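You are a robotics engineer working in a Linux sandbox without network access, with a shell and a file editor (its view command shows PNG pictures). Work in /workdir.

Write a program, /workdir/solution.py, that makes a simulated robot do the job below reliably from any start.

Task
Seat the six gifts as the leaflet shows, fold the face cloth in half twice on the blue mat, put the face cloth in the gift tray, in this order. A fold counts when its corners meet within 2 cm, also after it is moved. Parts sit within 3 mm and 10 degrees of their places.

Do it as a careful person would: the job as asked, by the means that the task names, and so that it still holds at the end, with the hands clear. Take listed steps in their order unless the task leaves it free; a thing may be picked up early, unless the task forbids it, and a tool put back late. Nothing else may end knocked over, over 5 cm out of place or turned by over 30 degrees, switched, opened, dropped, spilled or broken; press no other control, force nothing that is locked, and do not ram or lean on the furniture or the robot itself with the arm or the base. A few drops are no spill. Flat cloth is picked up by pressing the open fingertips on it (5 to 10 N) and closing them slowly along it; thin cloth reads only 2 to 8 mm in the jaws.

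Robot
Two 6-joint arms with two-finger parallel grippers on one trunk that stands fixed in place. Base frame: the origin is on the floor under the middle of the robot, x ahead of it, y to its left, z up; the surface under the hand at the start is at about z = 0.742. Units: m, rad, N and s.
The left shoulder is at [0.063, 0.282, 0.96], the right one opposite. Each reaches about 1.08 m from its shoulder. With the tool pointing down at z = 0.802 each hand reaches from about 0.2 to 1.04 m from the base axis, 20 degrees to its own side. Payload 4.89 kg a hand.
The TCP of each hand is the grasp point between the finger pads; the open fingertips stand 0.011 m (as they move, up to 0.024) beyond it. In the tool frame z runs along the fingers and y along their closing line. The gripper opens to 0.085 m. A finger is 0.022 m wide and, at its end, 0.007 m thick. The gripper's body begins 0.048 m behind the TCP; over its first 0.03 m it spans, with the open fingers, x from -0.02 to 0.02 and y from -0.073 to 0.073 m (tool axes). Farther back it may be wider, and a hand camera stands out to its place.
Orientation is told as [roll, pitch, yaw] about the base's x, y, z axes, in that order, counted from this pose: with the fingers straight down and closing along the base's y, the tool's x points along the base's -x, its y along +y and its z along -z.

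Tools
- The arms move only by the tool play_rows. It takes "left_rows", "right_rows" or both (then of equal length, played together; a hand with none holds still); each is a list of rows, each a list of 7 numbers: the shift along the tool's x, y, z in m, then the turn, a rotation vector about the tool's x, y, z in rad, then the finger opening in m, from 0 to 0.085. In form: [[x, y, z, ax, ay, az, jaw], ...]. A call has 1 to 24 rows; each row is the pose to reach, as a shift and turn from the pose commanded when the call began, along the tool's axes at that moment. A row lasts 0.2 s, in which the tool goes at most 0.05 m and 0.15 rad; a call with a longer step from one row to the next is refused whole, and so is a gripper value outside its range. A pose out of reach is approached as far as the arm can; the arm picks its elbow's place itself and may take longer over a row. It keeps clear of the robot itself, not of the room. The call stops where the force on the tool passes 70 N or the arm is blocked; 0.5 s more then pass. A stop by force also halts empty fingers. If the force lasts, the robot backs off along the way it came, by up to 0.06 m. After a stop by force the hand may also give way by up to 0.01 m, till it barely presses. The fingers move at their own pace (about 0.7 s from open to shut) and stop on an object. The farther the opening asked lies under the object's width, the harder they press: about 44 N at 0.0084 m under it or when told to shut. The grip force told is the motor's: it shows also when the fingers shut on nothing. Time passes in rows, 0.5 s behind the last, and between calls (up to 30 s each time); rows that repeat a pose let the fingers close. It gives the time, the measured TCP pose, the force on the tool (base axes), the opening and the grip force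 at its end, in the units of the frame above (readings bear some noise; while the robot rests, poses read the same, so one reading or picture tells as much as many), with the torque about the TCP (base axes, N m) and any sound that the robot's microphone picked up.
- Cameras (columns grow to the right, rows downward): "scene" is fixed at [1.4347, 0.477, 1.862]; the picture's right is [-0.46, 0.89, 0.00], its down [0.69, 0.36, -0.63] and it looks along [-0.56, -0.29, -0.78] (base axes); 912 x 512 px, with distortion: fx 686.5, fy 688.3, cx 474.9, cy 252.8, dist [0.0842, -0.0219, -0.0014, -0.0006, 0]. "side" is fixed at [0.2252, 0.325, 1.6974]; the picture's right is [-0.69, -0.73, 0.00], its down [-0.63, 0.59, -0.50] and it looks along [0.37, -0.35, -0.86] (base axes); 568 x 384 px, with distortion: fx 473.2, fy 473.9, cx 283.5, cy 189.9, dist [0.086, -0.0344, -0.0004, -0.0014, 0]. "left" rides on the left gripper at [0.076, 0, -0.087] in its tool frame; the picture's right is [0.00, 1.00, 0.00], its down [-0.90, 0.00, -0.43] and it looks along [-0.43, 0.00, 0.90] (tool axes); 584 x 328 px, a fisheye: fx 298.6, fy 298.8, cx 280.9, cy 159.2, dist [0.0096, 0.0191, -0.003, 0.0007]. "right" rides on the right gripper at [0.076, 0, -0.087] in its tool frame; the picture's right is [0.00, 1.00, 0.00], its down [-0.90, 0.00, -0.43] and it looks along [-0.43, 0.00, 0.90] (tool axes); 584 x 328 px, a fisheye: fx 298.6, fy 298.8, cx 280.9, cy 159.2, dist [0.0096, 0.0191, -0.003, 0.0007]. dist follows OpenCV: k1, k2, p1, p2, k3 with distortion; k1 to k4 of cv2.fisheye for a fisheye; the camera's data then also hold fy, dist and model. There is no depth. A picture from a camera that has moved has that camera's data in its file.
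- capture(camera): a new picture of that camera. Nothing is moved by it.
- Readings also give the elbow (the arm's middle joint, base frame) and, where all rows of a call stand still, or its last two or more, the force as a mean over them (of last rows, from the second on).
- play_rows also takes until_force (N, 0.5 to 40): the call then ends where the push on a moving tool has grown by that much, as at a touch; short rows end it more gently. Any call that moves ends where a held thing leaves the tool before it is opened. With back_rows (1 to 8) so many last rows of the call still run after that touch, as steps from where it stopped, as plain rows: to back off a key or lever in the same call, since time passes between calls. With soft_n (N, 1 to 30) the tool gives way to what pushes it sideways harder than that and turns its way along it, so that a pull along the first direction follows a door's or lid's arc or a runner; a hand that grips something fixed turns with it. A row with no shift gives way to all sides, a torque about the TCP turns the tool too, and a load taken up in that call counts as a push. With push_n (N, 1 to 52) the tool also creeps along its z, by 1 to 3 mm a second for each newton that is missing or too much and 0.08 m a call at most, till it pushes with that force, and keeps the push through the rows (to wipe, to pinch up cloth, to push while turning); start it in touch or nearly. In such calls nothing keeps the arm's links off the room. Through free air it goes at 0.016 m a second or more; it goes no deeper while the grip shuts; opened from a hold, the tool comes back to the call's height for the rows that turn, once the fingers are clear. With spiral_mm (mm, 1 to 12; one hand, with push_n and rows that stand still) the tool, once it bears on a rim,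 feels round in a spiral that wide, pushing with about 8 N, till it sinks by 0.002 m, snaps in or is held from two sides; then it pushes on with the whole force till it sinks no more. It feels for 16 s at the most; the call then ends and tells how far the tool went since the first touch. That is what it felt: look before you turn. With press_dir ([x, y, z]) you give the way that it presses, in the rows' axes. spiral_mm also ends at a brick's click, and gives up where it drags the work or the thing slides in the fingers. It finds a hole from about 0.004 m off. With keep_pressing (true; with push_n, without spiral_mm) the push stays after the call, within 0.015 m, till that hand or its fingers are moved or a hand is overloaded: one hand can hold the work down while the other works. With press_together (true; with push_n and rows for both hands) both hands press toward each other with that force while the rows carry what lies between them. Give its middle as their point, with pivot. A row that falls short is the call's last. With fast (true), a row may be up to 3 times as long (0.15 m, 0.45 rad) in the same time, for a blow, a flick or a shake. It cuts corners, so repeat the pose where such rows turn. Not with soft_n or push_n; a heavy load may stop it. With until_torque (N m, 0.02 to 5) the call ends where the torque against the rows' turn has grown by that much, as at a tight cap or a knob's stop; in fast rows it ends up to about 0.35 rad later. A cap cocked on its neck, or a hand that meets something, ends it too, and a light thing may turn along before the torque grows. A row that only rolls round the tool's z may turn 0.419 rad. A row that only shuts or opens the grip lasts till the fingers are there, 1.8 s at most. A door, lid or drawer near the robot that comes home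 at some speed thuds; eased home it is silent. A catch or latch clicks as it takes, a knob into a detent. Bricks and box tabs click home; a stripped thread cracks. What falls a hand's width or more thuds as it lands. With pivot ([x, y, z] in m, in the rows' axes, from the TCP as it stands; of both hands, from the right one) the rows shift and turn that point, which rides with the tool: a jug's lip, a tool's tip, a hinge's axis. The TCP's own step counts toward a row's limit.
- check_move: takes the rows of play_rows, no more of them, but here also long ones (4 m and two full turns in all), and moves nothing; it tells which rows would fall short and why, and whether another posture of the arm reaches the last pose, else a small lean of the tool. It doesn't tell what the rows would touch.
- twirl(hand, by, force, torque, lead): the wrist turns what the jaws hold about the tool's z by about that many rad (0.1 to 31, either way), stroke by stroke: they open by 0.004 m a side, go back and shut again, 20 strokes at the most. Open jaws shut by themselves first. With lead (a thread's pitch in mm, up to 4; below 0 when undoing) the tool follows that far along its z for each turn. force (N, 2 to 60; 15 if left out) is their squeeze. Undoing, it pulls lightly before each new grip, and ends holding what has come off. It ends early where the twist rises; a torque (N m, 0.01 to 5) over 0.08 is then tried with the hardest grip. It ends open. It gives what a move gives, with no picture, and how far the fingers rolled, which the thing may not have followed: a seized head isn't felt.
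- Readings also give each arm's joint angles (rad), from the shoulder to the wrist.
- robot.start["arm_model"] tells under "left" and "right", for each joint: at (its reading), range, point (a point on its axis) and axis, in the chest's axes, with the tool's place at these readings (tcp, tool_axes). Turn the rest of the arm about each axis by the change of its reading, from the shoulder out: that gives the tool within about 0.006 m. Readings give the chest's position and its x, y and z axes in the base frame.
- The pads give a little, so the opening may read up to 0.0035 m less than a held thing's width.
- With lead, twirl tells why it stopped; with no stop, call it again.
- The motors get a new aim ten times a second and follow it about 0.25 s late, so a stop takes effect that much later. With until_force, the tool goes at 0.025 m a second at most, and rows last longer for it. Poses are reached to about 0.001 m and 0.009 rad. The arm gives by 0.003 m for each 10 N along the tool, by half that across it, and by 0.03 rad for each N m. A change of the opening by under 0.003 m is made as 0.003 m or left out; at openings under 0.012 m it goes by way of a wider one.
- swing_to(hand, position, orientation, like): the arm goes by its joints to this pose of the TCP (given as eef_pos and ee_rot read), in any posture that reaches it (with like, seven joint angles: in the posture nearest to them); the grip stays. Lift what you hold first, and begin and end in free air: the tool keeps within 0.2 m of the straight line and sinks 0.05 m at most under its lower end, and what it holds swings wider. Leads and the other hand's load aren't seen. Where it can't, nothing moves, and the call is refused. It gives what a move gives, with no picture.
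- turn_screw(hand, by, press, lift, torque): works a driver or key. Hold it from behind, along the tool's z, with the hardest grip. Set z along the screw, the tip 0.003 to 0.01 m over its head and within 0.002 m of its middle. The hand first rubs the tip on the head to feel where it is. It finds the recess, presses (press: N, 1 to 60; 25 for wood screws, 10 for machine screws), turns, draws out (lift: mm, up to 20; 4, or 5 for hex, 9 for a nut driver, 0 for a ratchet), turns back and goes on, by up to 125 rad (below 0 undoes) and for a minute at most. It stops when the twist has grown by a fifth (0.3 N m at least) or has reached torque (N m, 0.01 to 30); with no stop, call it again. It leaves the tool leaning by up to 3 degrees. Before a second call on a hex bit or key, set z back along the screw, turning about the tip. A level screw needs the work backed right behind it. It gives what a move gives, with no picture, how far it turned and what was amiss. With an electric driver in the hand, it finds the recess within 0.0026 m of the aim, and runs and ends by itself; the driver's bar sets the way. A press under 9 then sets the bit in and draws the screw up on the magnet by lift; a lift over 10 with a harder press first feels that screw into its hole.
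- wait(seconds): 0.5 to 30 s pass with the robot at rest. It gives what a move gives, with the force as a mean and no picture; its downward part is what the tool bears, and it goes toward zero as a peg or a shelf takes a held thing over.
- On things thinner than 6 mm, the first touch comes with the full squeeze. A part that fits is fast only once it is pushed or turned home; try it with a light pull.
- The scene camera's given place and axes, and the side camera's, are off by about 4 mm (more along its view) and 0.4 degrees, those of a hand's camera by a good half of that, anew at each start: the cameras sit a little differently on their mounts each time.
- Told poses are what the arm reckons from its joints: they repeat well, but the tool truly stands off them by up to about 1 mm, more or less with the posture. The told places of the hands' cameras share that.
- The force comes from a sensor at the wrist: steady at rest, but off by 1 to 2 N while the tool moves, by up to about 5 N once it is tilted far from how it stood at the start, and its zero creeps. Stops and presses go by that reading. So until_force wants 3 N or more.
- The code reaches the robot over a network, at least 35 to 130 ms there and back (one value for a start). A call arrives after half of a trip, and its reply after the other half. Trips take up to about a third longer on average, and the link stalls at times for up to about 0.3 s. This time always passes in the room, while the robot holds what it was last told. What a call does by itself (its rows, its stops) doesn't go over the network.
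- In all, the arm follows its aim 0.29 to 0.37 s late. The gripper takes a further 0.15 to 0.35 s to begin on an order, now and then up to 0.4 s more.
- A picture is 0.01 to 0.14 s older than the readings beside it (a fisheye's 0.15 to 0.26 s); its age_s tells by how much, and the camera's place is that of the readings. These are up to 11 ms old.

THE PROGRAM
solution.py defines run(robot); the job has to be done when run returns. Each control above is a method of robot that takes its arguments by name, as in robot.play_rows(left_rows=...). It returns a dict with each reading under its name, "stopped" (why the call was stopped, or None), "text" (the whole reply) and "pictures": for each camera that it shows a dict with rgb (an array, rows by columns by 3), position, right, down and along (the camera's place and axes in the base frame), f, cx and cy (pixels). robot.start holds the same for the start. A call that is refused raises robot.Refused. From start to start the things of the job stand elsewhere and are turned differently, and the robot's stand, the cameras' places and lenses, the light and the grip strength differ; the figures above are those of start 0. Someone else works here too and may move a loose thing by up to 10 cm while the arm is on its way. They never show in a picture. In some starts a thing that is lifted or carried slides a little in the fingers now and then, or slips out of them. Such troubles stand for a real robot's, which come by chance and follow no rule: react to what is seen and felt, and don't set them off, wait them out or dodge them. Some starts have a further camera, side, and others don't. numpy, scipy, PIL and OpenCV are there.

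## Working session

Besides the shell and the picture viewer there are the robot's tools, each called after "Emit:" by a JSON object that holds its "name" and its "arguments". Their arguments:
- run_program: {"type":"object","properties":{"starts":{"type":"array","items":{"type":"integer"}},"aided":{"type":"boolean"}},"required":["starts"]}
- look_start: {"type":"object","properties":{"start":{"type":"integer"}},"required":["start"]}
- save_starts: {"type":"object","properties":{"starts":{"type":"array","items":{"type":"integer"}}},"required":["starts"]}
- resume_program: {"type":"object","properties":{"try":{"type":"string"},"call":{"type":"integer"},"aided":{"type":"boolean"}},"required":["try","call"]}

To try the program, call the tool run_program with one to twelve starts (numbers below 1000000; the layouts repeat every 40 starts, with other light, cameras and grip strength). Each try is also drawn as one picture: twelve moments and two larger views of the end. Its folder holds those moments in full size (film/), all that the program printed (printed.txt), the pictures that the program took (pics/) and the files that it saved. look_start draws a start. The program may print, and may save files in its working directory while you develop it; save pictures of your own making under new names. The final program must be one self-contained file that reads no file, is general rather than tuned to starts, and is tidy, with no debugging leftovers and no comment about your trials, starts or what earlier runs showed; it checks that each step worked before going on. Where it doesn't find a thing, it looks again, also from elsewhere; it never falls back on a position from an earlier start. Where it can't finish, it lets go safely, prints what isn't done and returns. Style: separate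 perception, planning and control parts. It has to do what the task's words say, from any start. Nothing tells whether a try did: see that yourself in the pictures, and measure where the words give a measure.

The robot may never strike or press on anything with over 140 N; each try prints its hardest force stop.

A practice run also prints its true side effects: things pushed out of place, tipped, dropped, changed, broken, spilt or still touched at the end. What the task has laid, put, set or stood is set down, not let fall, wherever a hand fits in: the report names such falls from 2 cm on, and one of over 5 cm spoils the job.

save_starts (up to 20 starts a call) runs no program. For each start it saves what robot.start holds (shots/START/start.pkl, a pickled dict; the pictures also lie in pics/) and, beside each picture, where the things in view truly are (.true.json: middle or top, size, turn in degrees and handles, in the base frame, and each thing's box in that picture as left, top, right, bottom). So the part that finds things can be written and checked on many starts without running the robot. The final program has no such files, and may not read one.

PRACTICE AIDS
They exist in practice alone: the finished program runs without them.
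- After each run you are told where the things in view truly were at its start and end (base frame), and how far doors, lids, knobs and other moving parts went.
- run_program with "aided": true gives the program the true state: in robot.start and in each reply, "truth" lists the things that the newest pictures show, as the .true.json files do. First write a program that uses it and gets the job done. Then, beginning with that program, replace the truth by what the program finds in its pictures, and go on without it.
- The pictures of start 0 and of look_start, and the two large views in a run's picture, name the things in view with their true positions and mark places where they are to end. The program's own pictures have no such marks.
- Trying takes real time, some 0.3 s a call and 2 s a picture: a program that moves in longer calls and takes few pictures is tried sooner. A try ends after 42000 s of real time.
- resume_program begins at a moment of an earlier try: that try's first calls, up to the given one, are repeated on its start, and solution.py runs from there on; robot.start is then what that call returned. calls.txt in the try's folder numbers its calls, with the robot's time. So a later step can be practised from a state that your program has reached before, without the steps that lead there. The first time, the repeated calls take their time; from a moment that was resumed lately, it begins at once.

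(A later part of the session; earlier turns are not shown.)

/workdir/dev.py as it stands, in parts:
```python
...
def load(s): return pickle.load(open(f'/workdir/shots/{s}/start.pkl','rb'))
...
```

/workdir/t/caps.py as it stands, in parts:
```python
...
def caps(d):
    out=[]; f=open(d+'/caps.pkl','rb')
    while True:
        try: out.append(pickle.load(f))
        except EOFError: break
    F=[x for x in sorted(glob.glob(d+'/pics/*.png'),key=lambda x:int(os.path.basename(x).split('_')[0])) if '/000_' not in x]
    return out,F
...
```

```bash
cd /workdir && cat src/45_plan_cloth.py
```

```text
# A knot of a stroke on the cloth: the fingertips' place, the heading along which they close, their
# opening, the wrist's tilt toward that heading, and whether the tool may lean to gain reach.
Knot = namedtuple("Knot", "point heading opening tilt loose", defaults=(0.0, 0.0, True))
# A stroke takes hold of the cloth with a kind of grip, may lift it clear, leads it somewhere and
# leaves it there.
Stroke = namedtuple("Stroke", "grip take lift lead leave", defaults=([], [], []))
# How a hand does a stroke: on which side its camera is, and its pitch about the closing line.
STYLES = [(side, pitch) for pitch in (0.0, 0.15, -0.15, 0.3, -0.3, 0.45, -0.45, 0.6, -0.6) for side in (1, -1)]

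PINCH = 0.05
# A grip at a corner stands this far from the hem beside it.
GRIP_INSET = 0.018
CLOTH_HOVER = TABLE + 0.085
# The first fold puts the upper layer this far toward the end that stays down in the second, to
# make up for the shorter way of the inner layers round the second crease.
LAYER_LEAD = 0.012
# How far short of its goal the fingers stop with a scooped hem, which unrolls when they open.
FIRST_SHORT, SECOND_SHORT = 0.035, 0.039
# By the number of layers: how far inside its hem a scoop holds the cloth down, how far from the
# corner it does so, and at which height the shut fingertips move the top layer alone.
SCOOP_DEPTH = {1: 0.037, 2: 0.043}
SCOOP_INSET = {1: 0.019, 2: 0.058}
NUDGE_HEIGHT = {2: 0.0075, 4: 0.017, IN_TRAY: 0.019}
# The folded cloth is carried by a grip this far inside its open corner.
SQUEEZE_DEPTH = 0.027
# That grip shifts the top layer away from the first crease, so it is laid this much short.
CARRY_CREEP = 0.003


def knot_pose(hand, knot, style):
    side, pitch = style
    axes = leaned(tool_axes(knot.heading + side * np.pi / 2, pitch), direction(knot.heading), knot.tilt)
    home = unit((ARM_BASE[hand] - knot.point)[:2])
    for lean in np.arange(0, 0.81 if knot.loose else 0.01, 0.04):
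        tool = leaned(axes, home, lean)
        rise = 0.011 * abs(tool[2, 0]) + knot.opening / 2 * (abs(tool[2, 1]) - abs(axes[2, 1]))
        pose = tips_at(knot.point + UP * rise, tool, knot.opening)
        if wrist_span(hand, pose) < UPPER_ARM + FOREARM - 0.012:
            break
    return pose


def narrowed(stroke, share):
    """A stroke that makes only a share of its move from the end of its lift to the start of its lead."""
    shift = (1 - share) * (stroke.lift[-1].point - stroke.lead[0].point)
    lead, leave = ([knot._replace(point=knot.point + shift) for knot in part] for part in stroke[-2:])
    return stroke._replace(lead=lead, leave=leave)


class Handling(namedtuple("Handling", "slant strokes styles")):
    """A stroke and a style for one hand or both; slant tells how far from upright the tools are."""

    def poses(self, *parts):
        return {hand: [knot_pose(hand, knot, self.styles[hand]) for part in parts for knot in getattr(stroke, part)]
                for hand, stroke in self.strokes.items()}


def stroke_options(bench, hand, stroke):
    """Each style in which a hand can do a stroke, the most upright first, with the arm's postures."""
    _, take, lift, lead, leave = stroke
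    closing = [take[1]._replace(opening=take[1].opening / 3), take[-1]]
    knots = take[1::-1] + closing + lift + lead[::-1 - len(lead) // 12 * 3][::-1] + leave[-1:]
    knots += narrowed(stroke, 0.0).lead[:0:-2] if lift else []
    for style in STYLES:
        arms = []
        for knot in knots:
            pose = knot_pose(hand, knot, style)
            arm = posture(hand, pose)
            if bench.margin(hand, pose) < 0 or bench.tray_room(arm) < 0.001:
                break
            if arms and abs(arm.roll - arms[-1].roll) > np.pi:
                break
            arms.append(arm)
        else:
            yield style, arms


def plan_handling(bench, strokes):
    """The most upright way for the hands to do their strokes together, or None."""
    first, *other = [stroke_options(bench, hand, stroke) for hand, stroke in strokes.items()]
    first = list(itertools.islice(first, None if other else 1))
    choices = [(sum(abs(style[1]) for style, _ in choice), choice)
               for choice in (itertools.product(first, *other) if first else ())]
    for total, choice in sorted(choices, key=lambda c: c[0]):
        styles, arms = zip(*choice)
        if not other or min(map(arm_gap, *arms)) > 0.02:
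            return Handling(total, strokes, dict(zip(strokes, styles)))
    return None


def slant(plan):
    return np.inf if plan is None else plan.slant


def cheapest(rated):
    """Of pairs of a cost and a plan or None, the plan for which cost and slant are least."""
    return min(rated, key=lambda pair: pair[0] + slant(pair[1]), default=(0, None))[1]


def best_hand(bench, stroke):
    """The stroke done by the hand that stays most nearly upright in it, or None."""
    hands = sorted(HANDS, key=lambda hand: norm(ARM_BASE[hand] - stroke.take[0].point))
    return min((plan_handling(bench, {hand: stroke}) for hand in hands), key=slant)


def pinch_grip(point, inward):
    """Above a point, open on the cloth there, and shut; this takes the top layer alone."""
    return Stroke("pinch", [
        Knot(at_height(point, CLOTH_HOVER), inward, PINCH, 0.0, False),
        Knot(at_height(point, TABLE + 0.007), inward, PINCH, 0.0, False),
        Knot(at_height(point + 0.4 * PINCH * direction(inward), TABLE + 0.004), inward, 0.0, 0.0, False)])


def scoop_grip(edge, inward, layers):
    """The inner finger rests on the layers while the outer one, on the mat, pushes them up to it."""
    knots, way, thickness = [], direction(inward), 0.0038 * layers
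    depth = SCOOP_DEPTH[layers]
    for opening in np.linspace(depth + 0.012, thickness + 0.005, 14):
        tilt = np.arcsin(thickness / (opening + 0.007))
        point = edge + (depth - opening / 2 * np.cos(tilt)) * way
        z = TABLE + thickness - 0.0013 - opening / 2 * np.sin(tilt)
        knots.append(Knot(at_height(point, z), inward, opening, -tilt, False))
    return Stroke("scoop", [knots[0]._replace(point=at_height(knots[0].point, CLOTH_HOVER)), *knots,
                            knots[-1]._replace(opening=0.0)])


def flap(grip):
    """How much of the hem lies folded back when the cloth is laid down from this grip."""
    return 0.058 if grip.grip == "pinch" else FIRST_SHORT


def brush_knots(last, way, opening=0.035, length=0.08, rise=0.0):
    """The fingers open and brush the hem that they held, which lies folded back, out flat."""
    return [last._replace(point=last.point + shift, opening=opening)
            for shift in (at_height(0.012 * way), at_height(length * way, rise))]


def arc_knots(start, end, height=0.065):
    """From a knot over an arc to a point, where the tool is upright."""
    return [Knot(start.point + (end - start.point) * (t / 2 + (1 - np.cos(np.pi * t)) / 4)
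                 + UP * height * np.sin(np.pi * t), start.heading, 0.0, start.tilt * (1 - t))
            for t in np.linspace(0, 1, 17)[1:]]


def first_fold_strokes(square, hands, toward):
    """Corners 0 and 3 of the square go onto 1 and 2; toward is 1 to lead to 3's side, else -1."""
    strokes, across = {}, unit(square[2] - square[1])
    for hand, held, met, side in zip(hands, square[[0, 3]], square[[1, 2]], (1, -1)):
        way, inset = unit(met - held), SCOOP_INSET[1] * side * across
        grip = scoop_grip(held + inset, heading(way), 1)
        end = met + inset - FIRST_SHORT * way + toward * LAYER_LEAD * across
        lead = arc_knots(grip.take[-1], at_height(end, TABLE + 0.018))
        strokes[hand] = grip._replace(lead=lead, leave=brush_knots(lead[-1], way, 0.03, 0.042, 0.012))
    return strokes


def strip_of(square, toward):
    """The corners after the first fold: the free ones, first that which moves next, then the crease's."""
    creased = (square[:2].mean(0), square[2:].mean(0))[::-toward]
    return np.array([*square[1:3][::toward], *creased])


def stack_of(strip):
    """The corners after the second fold: that at which all four meet, then along the ends of the strip."""
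    return np.array([strip[1], strip[2], strip[2:].mean(0), strip[:2].mean(0)])


def second_fold_stroke(strip):
    way = unit(strip[1] - strip[0])
    inset = SCOOP_INSET[2] * leftward(way) * np.sign(leftward(way) @ (strip[3] - strip[0]))
    skew = way * ((strip[3] - strip[0]) @ way) * SCOOP_INSET[2] / norm(strip[3] - strip[0])
    grip = scoop_grip(strip[0] + inset + skew, heading(way), 2)
    lead = arc_knots(grip.take[-1], at_height(strip[1] + inset - skew - SECOND_SHORT * way, TABLE + 0.03))
    return grip._replace(lead=lead, leave=brush_knots(lead[-1], way, 0.04, 0.07, 0.004))


def plan_nudge(bench, point, shift, layers):
    """How the shut fingertips slide the top layer of the folded cloth along, or None."""
    z = TABLE + NUDGE_HEIGHT[layers]
    path = [at_height(*spot) for spot in ((point, CLOTH_HOVER), (point, z), (point + shift, z),
                                          (point + shift, z + 0.015), (point + shift, z + 0.03))]
    strokes = ([Knot(spot, heading(shift) + turn, loose=False) for spot in path] for turn in (0.0, np.pi / 2))
    return min((best_hand(bench, Stroke("touch", knots[:2], [], knots[2:3], knots[3:])) for knots in strokes),
               key=slant)


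def plan_pat(bench, stack, layers):
    """How the shut fingertips press the open corner of the folded cloth flat, or None."""
    return plan_nudge(bench, stack[0] + 0.036 * direction(bisector(stack, 0)), np.zeros(2), layers)


def raising_stroke(stack):
    """Squeeze the folded cloth across the corner at which its four corners meet, and raise it on end."""
    way, across = direction(bisector(stack, 0)), bisector(stack, 0) + np.pi / 2
    point = at_height(stack[0] + SQUEEZE_DEPTH * way, TABLE - 0.0015)
    closing = [Knot(point, across, opening, loose=False) for opening in np.linspace(OPEN, 0.02, 16)]
    take = [closing[0]._replace(point=at_height(point, CLOTH_HOVER)), *closing,
            Knot(point + UP * 0.001, across, loose=False)]
    return Stroke("scoop", take, lead=[Knot(point + at_height(run * way, rise), across)
                                       for run, rise in ((0.012, 0.05), (0.05, 0.12), (0.09, 0.2))])


def stow_stroke(stack, place):
    """Lift the folded cloth and draw it down onto a place in the tray."""
    stroke, way = raising_stroke(stack), direction(bisector(place, 0))
    held, last = stroke.lead[-1], raising_stroke(place).take[-1]
    down = [Knot(at_height(last.point[:2] + run * way, TRAY_FLOOR + rise), last.heading)
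            for run, rise in ((0.1, 0.196), (0.1, 0.146), (0.05, 0.086), (0.015, 0.036), (0.0, 0.006))]
    over = [Knot(held.point + t * (down[0].point - held.point), held.heading + t * wrap(last.heading - held.heading))
            for t in (1 / 3, 2 / 3)]
    opened = down[-1]._replace(opening=0.066)
    return stroke._replace(lead=stroke.lead + over + down,
                           leave=[opened, opened._replace(point=opened.point + UP * 0.08)])


Stowing = namedtuple("Stowing", "slant handling place")


def plan_stowing(bench, stack):
    """How one hand takes the folded cloth to the tray and where its corners will be, or None."""
    rated, middle = [], to_world(bench.tray, box(*COMPARTMENT).mean(0))
    for turn in wrap(bench.tray[2] + np.pi / 2 * np.arange(4) - heading(stack[1] - stack[0])):
        place = turned(stack - stack.mean(0), turn)
        place += middle - 0.011 * unit(place[0])
        plan = best_hand(bench, stow_stroke(stack, place))
        rated.append((0.03 * abs(turn), plan and Stowing(plan.slant, plan, place)))
    return cheapest(rated)


Folding = namedtuple("Folding", "slant handling strip")


def plan_folding(bench, square, bound=np.inf):
    """How to do both folds and lift the result, with side 3-0 of the square going first; or None."""
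    if box_distance(bench.mat, MAT, strip_of(square, 1)).max() > -0.01:
        return None
    plans = []
    for toward in (1, -1):
        strip = strip_of(square, toward)
        later = 2 * slant(best_hand(bench, raising_stroke(stack_of(strip))))
        if later < bound:
            later += 2 * slant(best_hand(bench, second_fold_stroke(strip)))
        if later < bound:
            first = min((plan_handling(bench, first_fold_strokes(square, hands, toward))
                         for hands in (HANDS, HANDS[::-1])), key=slant)
            plans += [Folding(first.slant + later, first, strip)] if first else []
    return min(plans, key=slant, default=None)


def folding_places(bench):
    """Squares on the free part of the mat, those best within both arms' reach first."""
    rated = []
    for centre in Chart(bench.mat, MAT - CLOTH, 0.02).points.reshape(-1, 2):
        for angle in bench.mat[2] + np.radians(np.arange(0, 360, 15)):
            square = to_world(np.array([*centre, angle]), centred_box((CLOTH, CLOTH)))
            if box_distance(bench.mat, MAT, square).max() > -0.035:
                continue
            if box_distance(bench.tray, TRAY, np.linspace(square, np.roll(square, 1, 0), 6)).min() < 0.04:
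                continue
            far = np.array([norm(square - ARM_BASE[hand][:2]) for hand in HANDS]) - (0, 0.06, 0.06, 0)
            stretch = min(max(far[0, :2].max(), far[1, 2:].max()), max(far[1, :2].max(), far[0, 2:].max()))
            rated.append((max(stretch, 0.8) + 0.1 * stretch - 0.05 * np.cos(angle)
                          + 0.2 * abs(to_local(bench.mat, centre)[1]), square))
    return [square for _, square in sorted(rated, key=lambda r: r[0])]


def plan_workplaces(bench):
    """Squares on which the cloth can be spread out for folding, the best first, and that one's slant."""
    found = []
    for count, square in enumerate(folding_places(bench)):
        if found and count > max(300 * found[0][0], 400 - 80 * len(found)):
            break
        bound = min([np.inf] + [least for least, other in found if same_place(square, other)]) - 0.01
        plan = plan_folding(bench, square, bound) if bound > 0 else None
        if slant(plan) < bound:
            found = [pair for pair in found if not same_place(square, pair[1])] + [(plan.slant, square)]
            found.sort(key=lambda pair: pair[0])
    if not found:
        raise Unfinished("there is no room within reach to fold the face cloth")
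    return [square for least, square in found[:6] if least < found[0][0] + 1], found[0][0]


def same_place(square, other):
    return norm(square[:, None] - other).min(1).max() < 0.06


def free_room(bench, point):
    """How far a point lies inside the part of the mat that the tray leaves free."""
    return min(-box_distance(bench.mat, MAT, point), box_distance(bench.tray, TRAY, point) - 0.01)


def lay_strokes(bench, grips, end, way):
    """Lift the cloth clear by one grip or two, and draw it down onto the mat, going that way to the end.

    Of two grips the first comes to the left of the way, and they are a hem's length apart.
    """
    hang, span = (0.2, CLOTH - 0.02) if len(grips) == 2 else (0.29, 0.0)
    middle = np.mean([grip.take[-1].point for grip in grips], 0)
    rise = np.interp(box_distance(bench.tray, TRAY, middle), (0.05, 0.2), (hang + 0.05, 0.5 * hang))
    raised, strokes = middle + UP * rise, []
    down = [at_height(end - run * way, TABLE + height) for run, height in (
        (hang + 0.04, hang + 0.05), (0.7 * hang + 0.035, 0.7 * hang), (0.05, 0.03), (0.0, 0.011))]
    for grip, out in zip(grips, (leftward(way), -leftward(way))):
        held = grip.take[-1]
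        arm = (held.point - middle)[:2]
        twist = wrap(heading(out) - heading(arm) if span else heading(way) - held.heading)
        turn = twist + wrap(heading(way) - held.heading - twist, np.pi)
        slack = np.clip(norm(arm) - 0.005, 0.0, 0.1) * unit(arm)
        lift = [Knot(raised + t * (down[0] - raised) + at_height(turned(slack, t * twist))
                     + UP * t * (1 - t) * (down[0] - raised), held.heading + t * turn) for t in np.linspace(0, 1, 4)]
        lead = [Knot(point + at_height(span / 2 * out), held.heading + turn) for point in down]
        strokes.append(grip._replace(lift=lift, lead=lead, leave=brush_knots(lead[-1], way, length=flap(grip) + 0.022)))
    return strokes


def plan_drag(bench, grips, centre):
    """How one hand lays the cloth out by the first of the grips that it can do, or None."""
    lines = []
    for way, back in itertools.product(direction(bench.mat[2] + np.arange(12) * np.pi / 6), (0.08, 0.14)):
        tail = centre - back * way
        stretch = max(norm(tail + 0.05 * way - ARM_BASE[hand][:2]) for hand in HANDS)
        if (free_room(bench, tail) > 0.06 and free_room(bench, tail + 0.34 * way) > 0.03
                and box_distance(bench.tray, TRAY, tail + 0.37 * way) > 0.05):
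            lines.append((min(free_room(bench, tail), 0.12) - max(stretch, 0.8), tail + 0.29 * way, way))
    for grip in grips:
        if not best_hand(bench, grip):
            continue
        inward = direction(grip.take[0].heading)
        for _, end, way in sorted(lines, key=lambda line: -line[0] - 0.02 * line[2] @ inward):
            plan = best_hand(bench, *lay_strokes(bench, [grip], end, way))
            if plan:
                return plan
    return None


def plan_spread(bench, grips, squares):
    """How both hands lay the cloth by the ends of a hem on the first square that allows it, or None."""
    short = np.mean([flap(grip) for grip in grips])
    pairings = [hands for hands in (HANDS, HANDS[::-1]) if plan_handling(bench, dict(zip(hands, grips)))]
    for square in squares:
        rated = []
        for hands, k, order in itertools.product(pairings, range(4), (1, -1)):
            hem, way = square[[k, k - 1]], unit(square[k] - square[k - 3])
            strokes = lay_strokes(bench, grips[::order], hem.mean(0) - short * way, way)
            twist = max(abs(stroke.lift[-1].heading - stroke.lift[0].heading) for stroke in strokes)
            turns_over = any(direction(stroke.lead[0].heading) @ way > 0 for stroke in strokes)
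            if twist < 2.9 and turns_over and box_distance(bench.tray, TRAY, hem + 0.04 * way).min() > 0.025:
                rated.append((0.1 * twist - 2 * min(0.04, free_room(bench, hem.mean(0) - 0.29 * way)),
                              plan_handling(bench, dict(zip(hands[::order], strokes)))))
        if cheapest(rated):
            return cheapest(rated)
    return None


def plan_relaying(bench, quad, squares):
    """How both hands scoop up a hem of the cloth that lies open and lay it smooth on a square."""
    rated = []
    for a, b in zip(quad, np.roll(quad, -1, 0)):
        inset = GRIP_INSET * unit(b - a)
        grips = [scoop_grip(point, heading(b - a) + np.pi / 2, 1) for point in (a + inset, b - inset)]
        rated.append((30 * max(0.0, CLOTH - norm(b - a)), plan_spread(bench, grips, squares)))
    return cheapest(rated)


def hem_grip(corner, side):
    """A grip that folds up the hem on one side of a corner."""
    hem = corner.inward + side * corner.half
    edge, inward = corner.point + GRIP_INSET * direction(hem), hem - side * np.pi / 2
    if corner.upper:
        return pinch_grip(edge + (0.006 + PINCH / 2) * direction(inward), inward)
    return scoop_grip(edge, inward, 1)._replace(grip="grope")


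def hem_between(a, b, outline):
    """How likely two corners are the ends of one hem, and the grips for that hem."""
    runs, guesses = np.linspace(0.04, CLOTH - 0.035, 30)[:, None], []
    for sides in itertools.product((1, -1), repeat=2):
        one, other = (c.point + runs * direction(c.inward + side * c.half) for c, side in zip((a, b), sides))
        guesses.append((norm(one - other[::-1]).min(), sides))
    fit = np.interp(norm(a.point - b.point) / CLOTH, (0.4, 0.8, 0.94, 1.04, 1.09), (0.3, 0.8, 1, 1, 0), left=0)
    outside = np.mean(norm(np.linspace(a.point, b.point, 20)[:, None] - outline[::3]).min(1) < 0.012)
    return (a.likeness * b.likeness * fit * (0.6 + 0.4 * outside),
            [hem_grip(corner, side) for corner, side in zip((a, b), min(guesses)[1])])


def pinch_near(outline, target, inward):
    """The pinch nearest to a target in which both open fingers stand on the cloth, or None."""
    ring = np.float32(outline[::3])
    spots = turned([(x, y) for x in (-PINCH / 2, PINCH / 2) for y in (-0.006, 0.006)], inward)
    points = Chart((*target, inward), (0.11, 0.11), 0.003).points.reshape(-1, 2)
    for point in points[np.argsort(norm(points - target))]:
        if all(cv2.pointPolygonTest(ring, tuple(point + spot), True) > 0.004 for spot in spots):
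            return pinch_grip(point, inward)
    return None


def single_grips(cloth, chance):
    """Grips for one hand: at the cloth's own corners, at what sticks out, or where it is nearest."""
    outline, middle = cloth.outline, cloth.outline.mean(0)
    for corner in sorted(cloth.corners, key=lambda c: chance() - c.likeness):
        yield from (hem_grip(corner, side) for side in (1, -1) if corner.likeness > 0.55)
    nearest = outline[norm(outline).argmin()]
    ends = sorted(cloth.tips, key=lambda tip: chance() + norm(tip.point) - 4 * norm(tip.point - middle))
    for (point, inward, *_), turn in itertools.product(
            ends + [(nearest, heading(middle - nearest)), (middle, 0.0)], (0.0, 0.8, -0.8, 1.6)):
        yield from filter(None, [pinch_near(outline, point, inward + turn)])


def plan_unfolding(bench, cloth, squares, last, chance):
    """The next move toward a flat cloth: not by the same two corners as the last, and varied by chance."""
    laid = [np.mean([knot.point[:2] for knot in stroke.leave], 0) for stroke in last.strokes.values()] if last else []
    hems = []
    for pair in itertools.combinations(cloth.corners, 2):
        score, grips = hem_between(*pair, cloth.outline)
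        again = len(laid) == 2 and all(norm(laid - corner.point).min() < 0.06 for corner in pair)
        hems.append((score * (0.3 if again and area(cloth.outline) < 0.75 * CLOTH ** 2 else 1 + chance()), grips))
    hems.sort(key=lambda hem: -hem[0])
    plans = ((-3 * score, plan_spread(bench, grips, squares)) for score, grips in hems[:8] if score > 0.15)
    return (cheapest(itertools.islice((pair for pair in plans if pair[1]), 3))
            or plan_drag(bench, single_grips(cloth, chance), squares[0].mean(0)))
```

```bash
cd /workdir && for f in runs/06[0-3]_*/log.txt runs/059_*/log.txt; do echo -n "${f:5:12} "; grep ' F2 u' $f | tail -1 | sed 's/.*F2//; s/top err.*//' | tr -s ' ' | tr -d '\n'; echo -n " => "; grep ' END u' $f | tail -1 | sed 's/.*END//; s/top err.*//' | tr -s ' '; done; ls runs/063_start485; cat runs/063_start485/*.txt | head -0; python - <<'E'
import pickle
f=open('/workdir/runs/063_start485/caps.pkl','rb')
L=[]
try:
    while 1: L.append(pickle.load(f))
except EOFError: pass
print([t for t in L[-1]['truth'] if t['name']=='face cloth'])
E
```

```text
060_start426  u [ 0 11 11 2] v [ 0 -4 0 -4] z [ 3 5 13 24]  =>  u [ 0 8 8 -5] v [ 0 2 9 12] z [ 7 10 18 27] 
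060_start427  u [ 0 13 13 0] v [ 0 -6 -9 -10] z [ 6 13 18 23]  =>  u [ 0 11 8 -2] v [0 1 6 4] z [ 7 12 18 25] 
060_start428  u [ 0 7 15 1] v [ 0 -7 -6 -6] z [ 5 8 13 22]  =>  u [ 0 7 11 -6] v [ 0 -2 3 9] z [ 7 12 17 23] 
060_start429  u [ 0 13 15 3] v [ 0 0 3 -1] z [ 3 6 11 24]  =>  u [ 0 16 15 0] v [ 0 -1 3 1] z [ 7 8 14 26] 
060_start434  u [ 0 11 18 3] v [ 0 -2 -2 -4] z [ 3 10 18 24]  =>  u [ 0 13 16 0] v [ 0 -2 3 4] z [ 7 9 14 25] 
060_start435  => 060_start436  u [ 0 11 12 -3] v [0 8 4 2] z [ 3 12 16 21]  =>  u [ 0 15 16 -2] v [0 1 3 7] z [ 7 12 18 24] 
060_start437  u [ 0 13 14 -1] v [0 2 4 0] z [ 3 8 15 21]  =>  u [ 0 6 7 -6] v [ 0 12 16 11] z [ 7 10 16 24] 
060_start438  u [ 0 12 12 -2] v [ 0 -2 -3 -6] z [ 4 11 16 22]  =>  u [ 0 11 12 -4] v [ 0 0 -2 2] z [ 7 13 19 25] 
060_start439  u [ 0 11 11 -5] v [ 0 -2 1 -1] z [ 4 10 16 22]  =>  u [ 0 11 10 -4] v [ 0 -2 2 1] z [ 7 14 20 26] 
060_start462  u [ 0 11 10 -2] v [ 0 1 0 -5] z [ 4 9 14 26]  =>  u [ 0 12 12 0] v [ 0 1 1 -5] z [ 7 10 16 27] 
060_start485  u [ 0 11 11 -5] v [ 0 -2 -5 -3] z [ 4 10 15 22]  =>  u [ 0 1 6 -6] v [ 0 10 5 7] z [ 7 13 16 23] 
061_start435  => 063_start428  u [ 0 17 13 4] v [ 0 -4 -2 -8] z [ 3 5 13 22]  =>  u [ 0 19 16 4] v [ 0 -2 2 1] z [ 7 7 14 23] 
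063_start435  u [ 0 13 11 -1] v [ 0 -4 -8 -8] z [ 3 11 16 22]  =>  u [ 0 12 15 -1] v [ 0 -3 -8 1] z [ 8 12 17 24] 
063_start489  u [ 0 10 15 -1] v [ 0 -3 -11 -6] z [ 5 10 17 24]  =>  u [ 0 8 7 -7] v [ 0 -1 -1 3] z [ 7 12 20 25] 
063_start490  u [ 0 8 14 3] v [ 0 -2 -9 -8] z [ 5 11 14 23]  =>  u [ 0 8 6 -7] v [0 0 3 4] z [ 7 12 17 26] 
063_start492  u [ 0 15 12 3] v [ 0 -5 -2 0] z [ 3 7 16 26]  =>  u [ 0 7 7 -1] v [ 0 5 10 9] z [ 8 12 17 25] 
063_start494  u [ 0 9 10 -5] v [ 0 -1 -1 0] z [ 3 9 15 22]  =>  u [ 0 11 13 -2] v [0 1 0 1] z [ 7 11 18 25] 
063_start501  u [ 0 7 12 1] v [ 0 2 4 -7] z [ 3 8 13 24]  =>  u [ 0 10 10 -4] v [0 3 9 6] z [ 7 11 15 27] 
063_start502  u [ 0 10 9 0] v [ 0 -3 0 -3] z [ 3 9 15 27]  =>  u [ 0 5 5 -2] v [0 2 9 6] z [ 7 13 18 24] 
063_start505  => 063_start509  u [ 0 9 9 -6] v [0 3 4 0] z [ 3 8 14 22]  =>  u [ 0 13 14 2] v [0 6 7 6] z [ 9 9 17 31] 
063_start515  u [ 0 6 9 -3] v [ 0 -4 -1 0] z [ 3 6 11 28]  =>  u [ 0 2 14 1] v [0 3 6 7] z [ 7 12 14 29] 
063_start517  u [ 0 13 11 -1] v [ 0 -2 4 -3] z [ 3 8 13 25]  =>  u [ 0 11 10 -2] v [0 3 9 4] z [ 7 11 18 27] 
059_start422  u [ 0 11 12 -2] v [ 0 -4 0 -6] z [ 5 10 14 26]  =>  u [ 0 12 18 8] v [ 0 0 2 -5] z [ 7 9 11 27] 
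059_start423  u [ 0 8 6 -5] v [ 0 -4 -5 1] z [ 3 8 13 23]  =>  u [ 0 8 6 -5] v [ 0 -4 1 5] z [ 7 11 17 25] 
059_start424  u [ 0 10 8 -4] v [ 0 -3 -5 -6] z [ 3 13 23 26]  =>  u [ 0 8 8 -4] v [0 3 6 3] z [ 7 12 18 25] 
059_start425  u [ 0 13 9 0] v [ 0 -2 -1 -4] z [ 3 9 16 26]  =>  u [ 0 12 16 3] v [0 4 3 3] z [ 7 8 17 25] 
059_start430  u [ 0 5 10 -5] v [ 0 1 -1 2] z [ 3 9 14 21]  =>  u [ 0 8 14 -2] v [ 0 -1 0 1] z [ 8 12 18 28] 
059_start431  u [ 0 11 11 2] v [ 0 -1 1 -1] z [ 3 9 18 22]  =>  u [ 0 9 6 -6] v [0 3 8 9] z [ 7 12 20 24] 
059_start432  u [ 0 11 12 -2] v [ 0 -6 0 -5] z [ 3 7 11 24]  =>  u [ 0 6 7 -8] v [ 0 -1 10 9] z [11 15 22 30] 
059_start433  u [ 0 10 6 -2] v [ 0 -2 10 0] z [ 3 8 13 20]  =>  u [ 0 6 4 -9] v [ 0 1 12 7] z [ 7 13 16 26] 
059_start445  u [ 0 7 10 -1] v [ 0 -1 -2 2] z [ 3 10 15 28]  =>  u [ 0 1 8 -3] v [0 3 2 9] z [ 7 12 18 23] 
059_start453  u [ 0 7 8 -4] v [ 0 0 0 -3] z [ 3 11 16 21]  =>  u [ 0 6 11 -3] v [ 0 -1 3 3] z [ 7 12 17 25] 
059_start456  u [ 0 15 14 2] v [ 0 0 0 -3] z [ 3 8 16 23]  =>  u [ 0 17 17 5] v [ 0 -7 -7 -7] z [ 7 8 16 24] 
059_start458  u [ 0 9 13 -1] v [0 0 2 0] z [ 3 7 12 23]  =>  u [ 0 4 13 -2] v [ 0 13 13 13] z [ 7 17 23 29] ls: cannot access 'runs/063_start485': No such file or directory
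cat: 'runs/063_start485/*.txt': No such file or directory
Traceback (most recent call last):
  File "<stdin>", line 2, in <module>
FileNotFoundError: [Errno 2] No such file or directory: '/workdir/runs/063_start485/caps.pkl'
```

```bash
cd /workdir && python - <<'E'
import pickle
f=open('/workdir/runs/063_start489/caps.pkl','rb')
L=[]
try:
    while 1: L.append(pickle.load(f))
except EOFError: pass
print([t for t in L[-1]['truth'] if t['name']=='face cloth'])
E
cat exp/c3.py; python cl.py 063 | cut -c1-400 | head -40; cat runs/063_start489/printed.txt
```

```text
[{'name': 'face cloth', 'centre': [0.402, -0.302, 0.761], 'corners': [[0.462, -0.361, 0.753], [0.454, -0.234, 0.754], [0.335, -0.249, 0.77], [0.339, -0.365, 0.754]], 'top_z': 0.782, 'own_corners': [[0.458, -0.249, 0.767], [0.455, -0.242, 0.749], [0.454, -0.234, 0.754], [0.454, -0.235, 0.762]], 'lies_open': 0.25}]
T0=time.time(); MINUTES=75
def uvb(q):
    u,v=unit(q[0]-q[3]+q[1]-q[2]),q[0]-q[1]; return np.array([u,leftward(u)*np.sign(leftward(u)@v)]).T
def tell(tag,q,*x):
    K=KK(); P=K[:,:2]; a=(P-P[0])@uvb(q); log('X',tag,'u',mm(a[1:,0]),'v',mm(a[1:,1]),'z',mm(K[:,2]-TABLE),'S%.0f'%(norm(P[:,None]-P).max()*1000),*x); ev('tell',tag=tag,K=K,quad=q.copy())
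def shots(s,q,l,tag):
    c=at_height(KK()[:,:2].mean(0),TABLE+.004*l); inward=bisector(q,0); T=c+at_height(turned([(-.015,-.015),(.035,-.01),(-.01,.035)],inward-np.pi/4)); got=''
    for az,el in ((0,90),(0,62),(0,45),(-40,50),(40,50)):
        v=None
        for h in (.13,.16,.19):
            v=v or s.eyes.peer(T,c+at_height(-h/np.tan(np.radians(el))*direction(inward+np.radians(az)),h))
        got+='x' if v else '-'
        if v: ev('shot',tag=tag,az=az,el=el,K=KK(),quad=q.copy(),l=l,corner=c,inward=inward)
    tell(tag,q,got)
_fa=ClothFolder.fold_again
def fa(s,*a):
    r=_fa(s,*a); shots(s,r[1],4,'mat'); return r
ClothFolder.fold_again=fa
def slide(s,q,path,z,tags):
    pts=[at_height(path[0],CLOTH_HOVER)]+[at_height(p,TABLE+z) for p in path]+[at_height(path[-1],TABLE+z+.015),at_height(path[-1],TABLE+z+.03)]
    plan=min((best_hand(s.bench,Stroke('touch',k[:2],[],k[1:-2],k[-2:])) for k in ([Knot(p,bisector(q,0)+t,loose=False) for p in pts] for t in (0,np.pi/2,np.pi/4,-np.pi/4))),key=slant)
    if plan is None: return log('X no plan',tags)
    h=list(plan.strokes)[0]; A=s.arms; W=plan.poses('take','lead','leave')[h]; A.clear_way(h,W); A.travel(h,W[0]); f0=A.force(h); s.hands.touch({h:W[:2]})
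    F=[(A.force(h)-f0).round(1)]
    for w in W[3:-2]: A.move(h,w,step=.004); F.append((A.force(h)-f0).round(1))
    A.move(h,W[-2],step=.003); A.rise(h,CLOTH_HOVER); A.grip(h,OPEN); s.eyes.view(h); tell(tags,q,'F',[float(f[2]) for f in F],'wall',mm(((ST['wall']-KK()[:,:2])@ST['B']).min(0)))
def cs(s,place):
    cloth,q=s.eyes.find_folded(place,5); tell('end',q); w=direction(bisector(q,0))
    C=to_world(s.bench.tray,box(*COMPARTMENT)); C=C[norm(q[:,None]-C).argmin(1)]; B=uvb(C); ST.update(wall=C[0],B=B)
    slide(s,q,[KK()[3,:2]+.03*w],.019,'pat'); shots(s,q,5,'tray')
    z=s.random.choice([.019,.022])
    slide(s,q,[KK()[3,:2]-B@(.026,.026),C[0]-B@(.026+.008,.026+.001)],z,'jog1 %d'%(z*1000))
    slide(s,q,[KK()[3,:2]-B@(.028,.028),C[0]-B@(.028-.001,.028-.004)],z,'jog2')
    p=KK()[3,:2]-B@(.04,.04); slide(s,q,[p,p-B@(.028,.028)],.019,'back'); shots(s,q,5,'tray2')
    log('DONE min',round((time.time()-T0)/60))
    if time.time()-T0<(MINUTES-22)*60:
        K=KK()[3,:2]; s.top_corners=[Corner(K,bisector(q,0),np.pi/4,1.,True)]; raise Setback('again')
    return q
ClothFolder.check_stowed=cs; after(ClothFolder,'check_stowed')
_fc=Eyes.find_cloth
def fc2(s,*a):
    if not a and time.time()-T0>MINUTES*60: raise Unfinished('time')
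    return _fc(s,*a)
Eyes.find_cloth=fc2
428:  .25p .50pp .86gg .97u27ss 1.gg 1.u15ss 1.u11
  [210] sl 0.0 0.0ss .54 F1m[15 -6] F1s[12 -14] g15s .28 n
    [253] F2 u [0 14 16 4] v [0 -12 -18 -10] z [3 9 14 20] S24.2 g16s .26 n
    [278] END u [0 17 22 13] v [0 -11 -17 -5] z [7 9 13 19] S28.0 top err [1 1] outer err [0 -6]  <280 its corners lie 28 mm apart> .28p .28p .51pp .61pg .51pg .81gg 1.u7
  [384] sl 0.15 0.0ss .53 F1m[14 6] F1s[17 -3] g17s .27 n
    [429] F2 u [0 17 13 4] v [0 -4 -2 -8] z [3 5 13 22] S17.3 g17s .25 n
    [453] END u [0 19 16 4] v [0 -2 2 1] z [7 7 14 23] S19.0 g17
  DONE 0.25 0.781 margin -14
   real 2511
435:  .29p .44pp .42pp .49pg <216 slip> .96gg 1.u7
  [242] sl 0.0 0.0ss .52 F1m[14 2] F1s[8 -7] n F1s[11 -5] g13s .28 n
    [295] F2 u [0 11 10 -4] v [0 -4 -7 -3] z [3 10 16 21] S14.9 g16s .26 n
    [321] END u [0 11 11 -5] v [0 -2 -3 3] z [9 12 18 25] S17.1 top err [1 0] outer err [2 -6]  <323 its corners lie 18 mm apart> .28p .30p .32p .55pp 1.u6
  [386] sl 0.0 0.0ss .54 F1m[13 7] n F1m[11 1] F1s[12 -6] n F1s[10 -4] g12s .27 n
    [455] F2 u [0 9 8 -4] v [0 -1 -4 -5] z [3 11 16 22] S13.4 n
    [466] F2 u [0 13 11 -1] v [0 -4 -8 -8] z [3 11 16 22] S14.3 g15s .27 n
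    [494] END u [0 12 15 -1] v [0 -3 -8 1] z [8 12 17 24] S17.9 g14
  DONE 0.27 0.779 margin -16
   real 2488
489:  .24p .46pp .60pp .98gg .90gg .70gg .79gg 1.u4
  [243] sl 0.0 0.0ss .53 F1m[15 -2] F1s[11 -4] n F1s[10 -4] g15s .28 n
    [302] F2 u [0 10 15 -1] v [0 -3 -11 -6] z [5 10 17 24] S18.0 g17s .26 n
    [328] END u [0 8 7 -7] v [0 -1 -1 3] z [7 12 20 25] S15.5 g15
  DONE 0.25 0.782 margin -14
   real 1805
490:  .24p .64 <131 the fingers did not get the face cloth [(0.0039,> .59pp 1.u24ss 1.u5
  [172] sl 0.15 0.0ss .53 F1m[17 7] n F1m[11 1] F1s[9 -8] n F1s[7 -3] g11s .27 n
    [236] F2 u [0 7 8 -6] v [0 -2 -3 -2] z [5 11 16 23] S14.1 n
    [246] F2 u [0 8 14 3] v [0 -2 -9 -8] z [5 11 14 23] S16.4 g14s .26 n
    [271] END u [0 8 6 -7] v [0 0 3 4] z [7 12 17 26] S16.0 g14
  DONE 0.26 0.78 margin -8
   real 1303
492:  .24p .49pp 1.u9
  [185] sl 0.15 0.0ss .52 F1m[14 1] F1s[14 -10] n F1s[15 -3] g14s .27 n
    [241] F2 u [0 15 12 3] v [0 -5 -2 0] z [3 7 16 26] S15.5 g14s .26 n
    [265] END u [0 7 7 -1] v [0 5 10 9] z [8 12 17 25] S12.2 g9
  DONE 0.25 0.782 margin -10
   real 1127
494:  .24p .54pp .74g .64pp .85gg 1.u6
  [191] sl 0.0 0.0ss .53 F1m[8 4] F1s[9 -4] g12s .28 n
Done: the six gifts are seated, and the face cloth lies folded twice in the tray.
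```

```bash
cd /workdir && cat src/25_see_cloth.py
```

```text
# A corner: where it is, the heading of its bisector, half its angle, how likely it is one of the
# cloth's own, and whether it is a right angle that may lie on other layers.
Corner = namedtuple("Corner", "point inward half likeness upper")
# The cloth's outline, the outline's convex corners, and all corners that may be the cloth's own.
Cloth = namedtuple("Cloth", "outline tips corners")
# At a folded corner: where the outermost hems meet, where those of the top layer meet, and the
# corners of any layers that stand out of the outline.
Hems = namedtuple("Hems", "outer top jutting")


def cloth_cover(view, mat):
    """The points of the mat, a centimetre apart, that the cloth covers."""
    chart = Chart(mat, MAT, 0.01)
    pink = chart.draw(view, ["pink"], TABLE + 0.015)["pink"]
    return chart.points[ndimage.binary_opening(pink > 0.5, iterations=2)]


def cloth_outline(view, mat, z=TABLE + 0.004):
    """The cloth's outline, counterclockwise in steps of 1 mm, and whether all of it is in view."""
    chart = Chart(mat, MAT + 0.36, 0.0015)
    layer = chart.draw(view, ("pink", "seen"), z)
    pink = cv2.GaussianBlur(layer["pink"], (0, 0), 1.0) > 0.5
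    labels, count = ndimage.label(pink)
    near = box_distance(mat, MAT, chart.points) < 0
    sizes = np.bincount(labels[near & pink], minlength=count + 1) * chart.cell ** 2
    if sizes.max() < 0.001:
        return None, False
    blob = np.uint8(labels == sizes.argmax())
    whole = layer["seen"][cv2.dilate(blob, np.ones((7, 7), np.uint8)) > 0].min() > 0.5
    contour = max(cv2.findContours(blob, cv2.RETR_EXTERNAL, cv2.CHAIN_APPROX_NONE)[0], key=len)
    ring = ndimage.gaussian_filter1d(chart.place(contour[::-1, 0]), 1.2, axis=0, mode="wrap")
    ring = np.vstack([ring, ring[:1]])
    way = np.concatenate([[0], np.cumsum(norm(np.diff(ring, axis=0)))])
    return np.stack([np.interp(np.arange(0, way[-1], 0.001), way, c) for c in ring.T], 1), whole


def outline_tips(outline):
    """The outline's convex corners, each where the straight bits on its two sides meet."""
    back, ahead = (unit(np.roll(outline, k, 0) - outline) for k in (18, -18))
    angles = np.arctan2((leftward(ahead) * back).sum(1), (ahead * back).sum(1)) % (2 * np.pi)
    found = []
    for k in np.nonzero((angles == ndimage.minimum_filter1d(angles, 31, mode="wrap")) & (angles < 2.3))[0]:
        a, b = (outline[(k + side * np.arange(6, 34)) % len(outline)] for side in (-1, 1))
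        ways = [unit(bit[14:].mean(0) - bit[:14].mean(0)) for bit in (a, b)]
        run = np.linalg.lstsq(np.stack([ways[0], -ways[1]], 1), b.mean(0) - a.mean(0), rcond=None)[0][0]
        point = a.mean(0) + run * ways[0]
        angle = np.arccos(np.clip(unit(a[24] - outline[k]) @ unit(b[24] - outline[k]), -1, 1))
        found.append(Corner(point if norm(outline - point).min() < 0.006 else outline[k],
                            heading(a[24] + b[24] - 2 * outline[k]), angle / 2,
                            np.interp(angle, (1, 2), (0.9, 0.35)), False))
    return found


def top_corners(view, outline, z):
    """Right angles between two straight hems, each of which is brighter than what lies under it."""
    low, high = outline.min(0), outline.max(0)
    chart = Chart((*(low + high) / 2, 0.0), high - low + 0.03, 0.0015)
    pixels = view.project(at_height(chart.points, z))
    shade = cv2.GaussianBlur(sample(view.shade(), pixels), (0, 0), 0.7)
    pink, cells = sample(view.mask("pink"), pixels), chart.cells(chart.points)
    rough = np.maximum(np.tanh(ndimage.gaussian_gradient_magnitude(shade, 1.1) / 0.024) ** 2, 1 - pink)
    ray, inside = box(0.006, 0.055, -0.0008, 0.0008), box(0.008, 0.035, 0.008, 0.035)
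    angles, leaving, arriving, smooth = np.radians(np.arange(0, 360, 5)), [], [], []
    for angle in angles:
        inward = leftward(direction(angle))
        under, hem, deep = (sample(shade, cells + k * inward) for k in (-2, 2, 7))
        step = np.maximum(np.tanh((hem - under) / 0.05), 1 - sample(pink, cells - 2 * inward))
        ramp = (deep - hem) / np.clip(np.abs(hem - under) / 2, 0.03, 0.1)
        edge = np.float32(step * sample(pink, cells + 3 * inward) / (1 + ramp ** 2))
        leaving.append(chart.cover(edge, ray, angle) / area(ray))
        arriving.append(chart.cover(edge, ray, angle + np.pi) / area(ray))
        smooth.append(1 - 0.7 * chart.cover(np.float32(rough), inside, angle) / area(inside))
    second = np.max([np.roll(arriving, 18 + k, 0) * (1 - 0.02 * k * k) for k in range(-3, 4)], 0)
    scores = np.sqrt(np.abs(np.array(leaving) * second)) * smooth
    best = scores.max(0)
    peaks = (best == ndimage.maximum_filter(best, 21)) & (best > 0.68)
    return [Corner(point, angle + np.pi / 4, np.pi / 4, np.interp(score, (0.66, 0.95), (0, 0.9)), True)
            for point, angle, score in zip(chart.points[peaks], angles[scores.argmax(0)[peaks]], best[peaks])]


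def describe_cloth(view, outline, z):
    """The cloth's corners can be told only once it lies at least a third open."""
    ends, share = outline_tips(outline), area(outline) / CLOTH ** 2
    if share < 0.33:
        return Cloth(outline, ends, [])
    corners = top_corners(view, outline, z + 0.004)
    for tip in ends:
        same = [k for k, corner in enumerate(corners) if norm(corner.point - tip.point) < 0.012]
        for k in same:
            corners[k] = corners[k]._replace(likeness=max(corners[k].likeness, tip.likeness), upper=share < 0.7)
        corners += [] if same else [tip._replace(upper=share < 0.6 and tip.half > 0.7)]
    return Cloth(outline, ends, corners)


def open_square(cloth):
    """The four corners, counterclockwise, if the cloth lies open with none turned in; else None."""
    quads = [np.array([tip.point for tip in four]) for four in itertools.combinations(cloth.tips, 4)]
    quad = max(quads, key=area, default=None)
    if quad is None or area(cloth.outline) < 0.9 * CLOTH ** 2:
        return None
    sides, diagonals = norm(quad - np.roll(quad, 1, 0)), norm(quad[:2] - quad[2:])
    return quad if np.abs(sides - CLOTH).max() < 0.025 and np.ptp(diagonals) < 0.05 else None


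def unevenness(outline, quad):
    """How far an open cloth is from a smooth square: by its sides, its diagonals or dents in its hems."""
    ends = np.roll(quad, -1, 0)
    dents = ((outline[:, None] - quad) * leftward(unit(ends - quad))).sum(-1).min(1)
    dents -= ndimage.median_filter(dents, 81, mode="wrap")
    return max(CLOTH + 0.004 - norm(ends - quad).min(), np.ptp(norm(quad[:2] - quad[2:])) / 2, 2.5 * dents.max())


def fitted_quad(outline, expected):
    """The four corners of a folded cloth in the order of those expected, or None if its shape differs."""
    rough = cv2.boxPoints(cv2.minAreaRect(np.float32(outline)))
    rough = rough[norm((expected - expected.mean(0))[:, None] - (rough - rough.mean(0))).argmin(1)]
    lines = []
    for a, b in zip(rough, np.roll(rough, -1, 0)):
        along, across = to_local(np.array([*(a + b) / 2, heading(b - a)]), outline).T
        near = outline[(np.abs(along) < 0.4 * norm(b - a)) & (np.abs(across) < 0.03)]
        if len(near) < 40:
            return None
        line = cv2.fitLine(np.float32(near), cv2.DIST_L1, 0, 1e-4, 1e-3).ravel()
        lines.append([*leftward(line[:2]), -leftward(line[:2]) @ line[2:]])
    crossings = np.cross(np.roll(lines, 1, 0), lines)
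    quad = crossings[:, :2] / crossings[:, 2:]
    lengths = [norm(corners[:, None] - corners) for corners in (quad, expected)]
    return quad if np.abs(lengths[0] - lengths[1]).max() < 0.035 else None


def hem_lines(view, image, corner, along, across, runs, depths, least):
    """From outside in, a point and the way of each edge across which an image changes by so much a mm."""
    slopes, steps = np.linspace(-0.35, 0.35, 15), np.arange(*depths, 0.0004)
    ways = along + slopes[:, None] * across
    middles = corner[:2] + np.mean(runs) * along + steps[:, None] * across
    points = middles + (np.linspace(-0.5, 0.5, 30)[:, None, None] * np.ptp(runs) * ways)[:, :, None]
    values = sample(image, view.project(at_height(points, corner[2])).reshape(-1, len(steps), 2))
    rise = ndimage.gaussian_filter1d(values.reshape(points.shape[:-1]), 1.3, order=1) / 0.4
    rise = np.abs(np.median(rise, 0))
    peaks, _ = find_peaks(rise.max(0), prominence=min(least, 0.6 * rise.max()))
    return [(middles[peak], unit(ways[rise[:, peak].argmax()])) for peak in peaks]


def lies_on_top(view, corner, inward):
    """Whether no further hem crosses the cloth inside a corner."""
    chart = Chart((*corner[:2] + 0.064 * direction(inward), inward - np.pi / 4), (0.062, 0.062), 0.0007)
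    pixels = view.project(at_height(chart.points, corner[2]))
    on_cloth = cv2.erode(sample(view.mask("pink"), pixels), np.ones((9, 9))) > 0.5
    sharp = ndimage.gaussian_gradient_magnitude(sample(view.shade(), pixels), 1.3) > 0.045
    return np.sum(sharp & on_cloth) < 100


def jutting_corners(view, corner, inward):
    """The foremost peaks of the cloth's outline at a corner, taken to be at that corner's height."""
    chart = Chart((*corner[:2], inward), (0.09, 0.07), 0.0004)
    pink = ndimage.binary_opening(chart.draw(view, ["pink"], corner[2])["pink"] > 0.5, iterations=2)
    labels, _ = ndimage.label(pink)
    cloth = pink & (labels == np.bincount(labels[pink], minlength=1).argmax())
    depth = ndimage.gaussian_filter1d(np.float32(np.cumsum(cloth, 1) == 0).sum(1), 1.5)
    rows, _ = find_peaks(-depth, height=-depth.min() - 0.012 / chart.cell, prominence=0.0006 / chart.cell)
    return chart.place(np.stack([depth[rows], rows], 1))


def measure_corner(view, corner, inward):
    """The hems at a corner of the folded cloth, from a view straight above it; or None."""
    sides = direction(inward + np.array([-1, 1]) * np.pi / 4)

    def meeting(image, which, near, *window):
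        lines = [hem_lines(view, image, at_height(near, corner[2]), *ways, *window) for ways in (sides, sides[::-1])]
        if not all(lines):
            return near, None
        (a, a_way), (b, b_way) = (found[which] for found in lines)
        return a + a_way * (leftward(b_way) @ (b - a)) / (leftward(b_way) @ a_way), np.array([a, b])

    pink, shade = cv2.GaussianBlur(view.mask("pink"), (0, 0), 1.0), view.shade()
    rough, hems = meeting(pink, 0, corner, (0.03, 0.06), (-0.025, 0.025), np.inf)
    if hems is None or sample(view.clear, view.project(at_height(hems, corner[2]))[None]).min() < 1:
        return None
    outer, _ = meeting(pink, 0, rough, (0.005, 0.027), (-0.01, 0.01), np.inf)
    edges = shade + 0.3 * pink
    top, _ = meeting(edges, -1, outer, (0.03, 0.055), (-0.01, 0.04), 0.055)
    top, _ = meeting(edges, -1, top, (0.004, 0.024), (-0.01, 0.01), 0.055)
    if not lies_on_top(view, at_height(top, corner[2]), inward):
        return None
    return Hems(outer, top, jutting_corners(view, at_height(outer, corner[2] - 0.007), inward))


def lies_as_before(view, outline, point):
    """Whether, around a point, a close view shows cloth just where the outline has it."""
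    chart = Chart((*point[:2], 0.0), (0.2, 0.2), 0.002)
    layer = chart.draw(view, ("pink", "seen"), TABLE + 0.004)
    inside = cv2.fillPoly(np.zeros(layer["pink"].shape, np.uint8), [np.int32(chart.cells(outline) + 0.5)], 1)
    depth = np.maximum(ndimage.distance_transform_edt(inside), ndimage.distance_transform_edt(1 - inside))
    wrong = (depth * chart.cell > 0.016) & (layer["seen"] > 0.5) & ((layer["pink"] > 0.5) != inside)
    return wrong.sum() * chart.cell ** 2 < 0.0015
```

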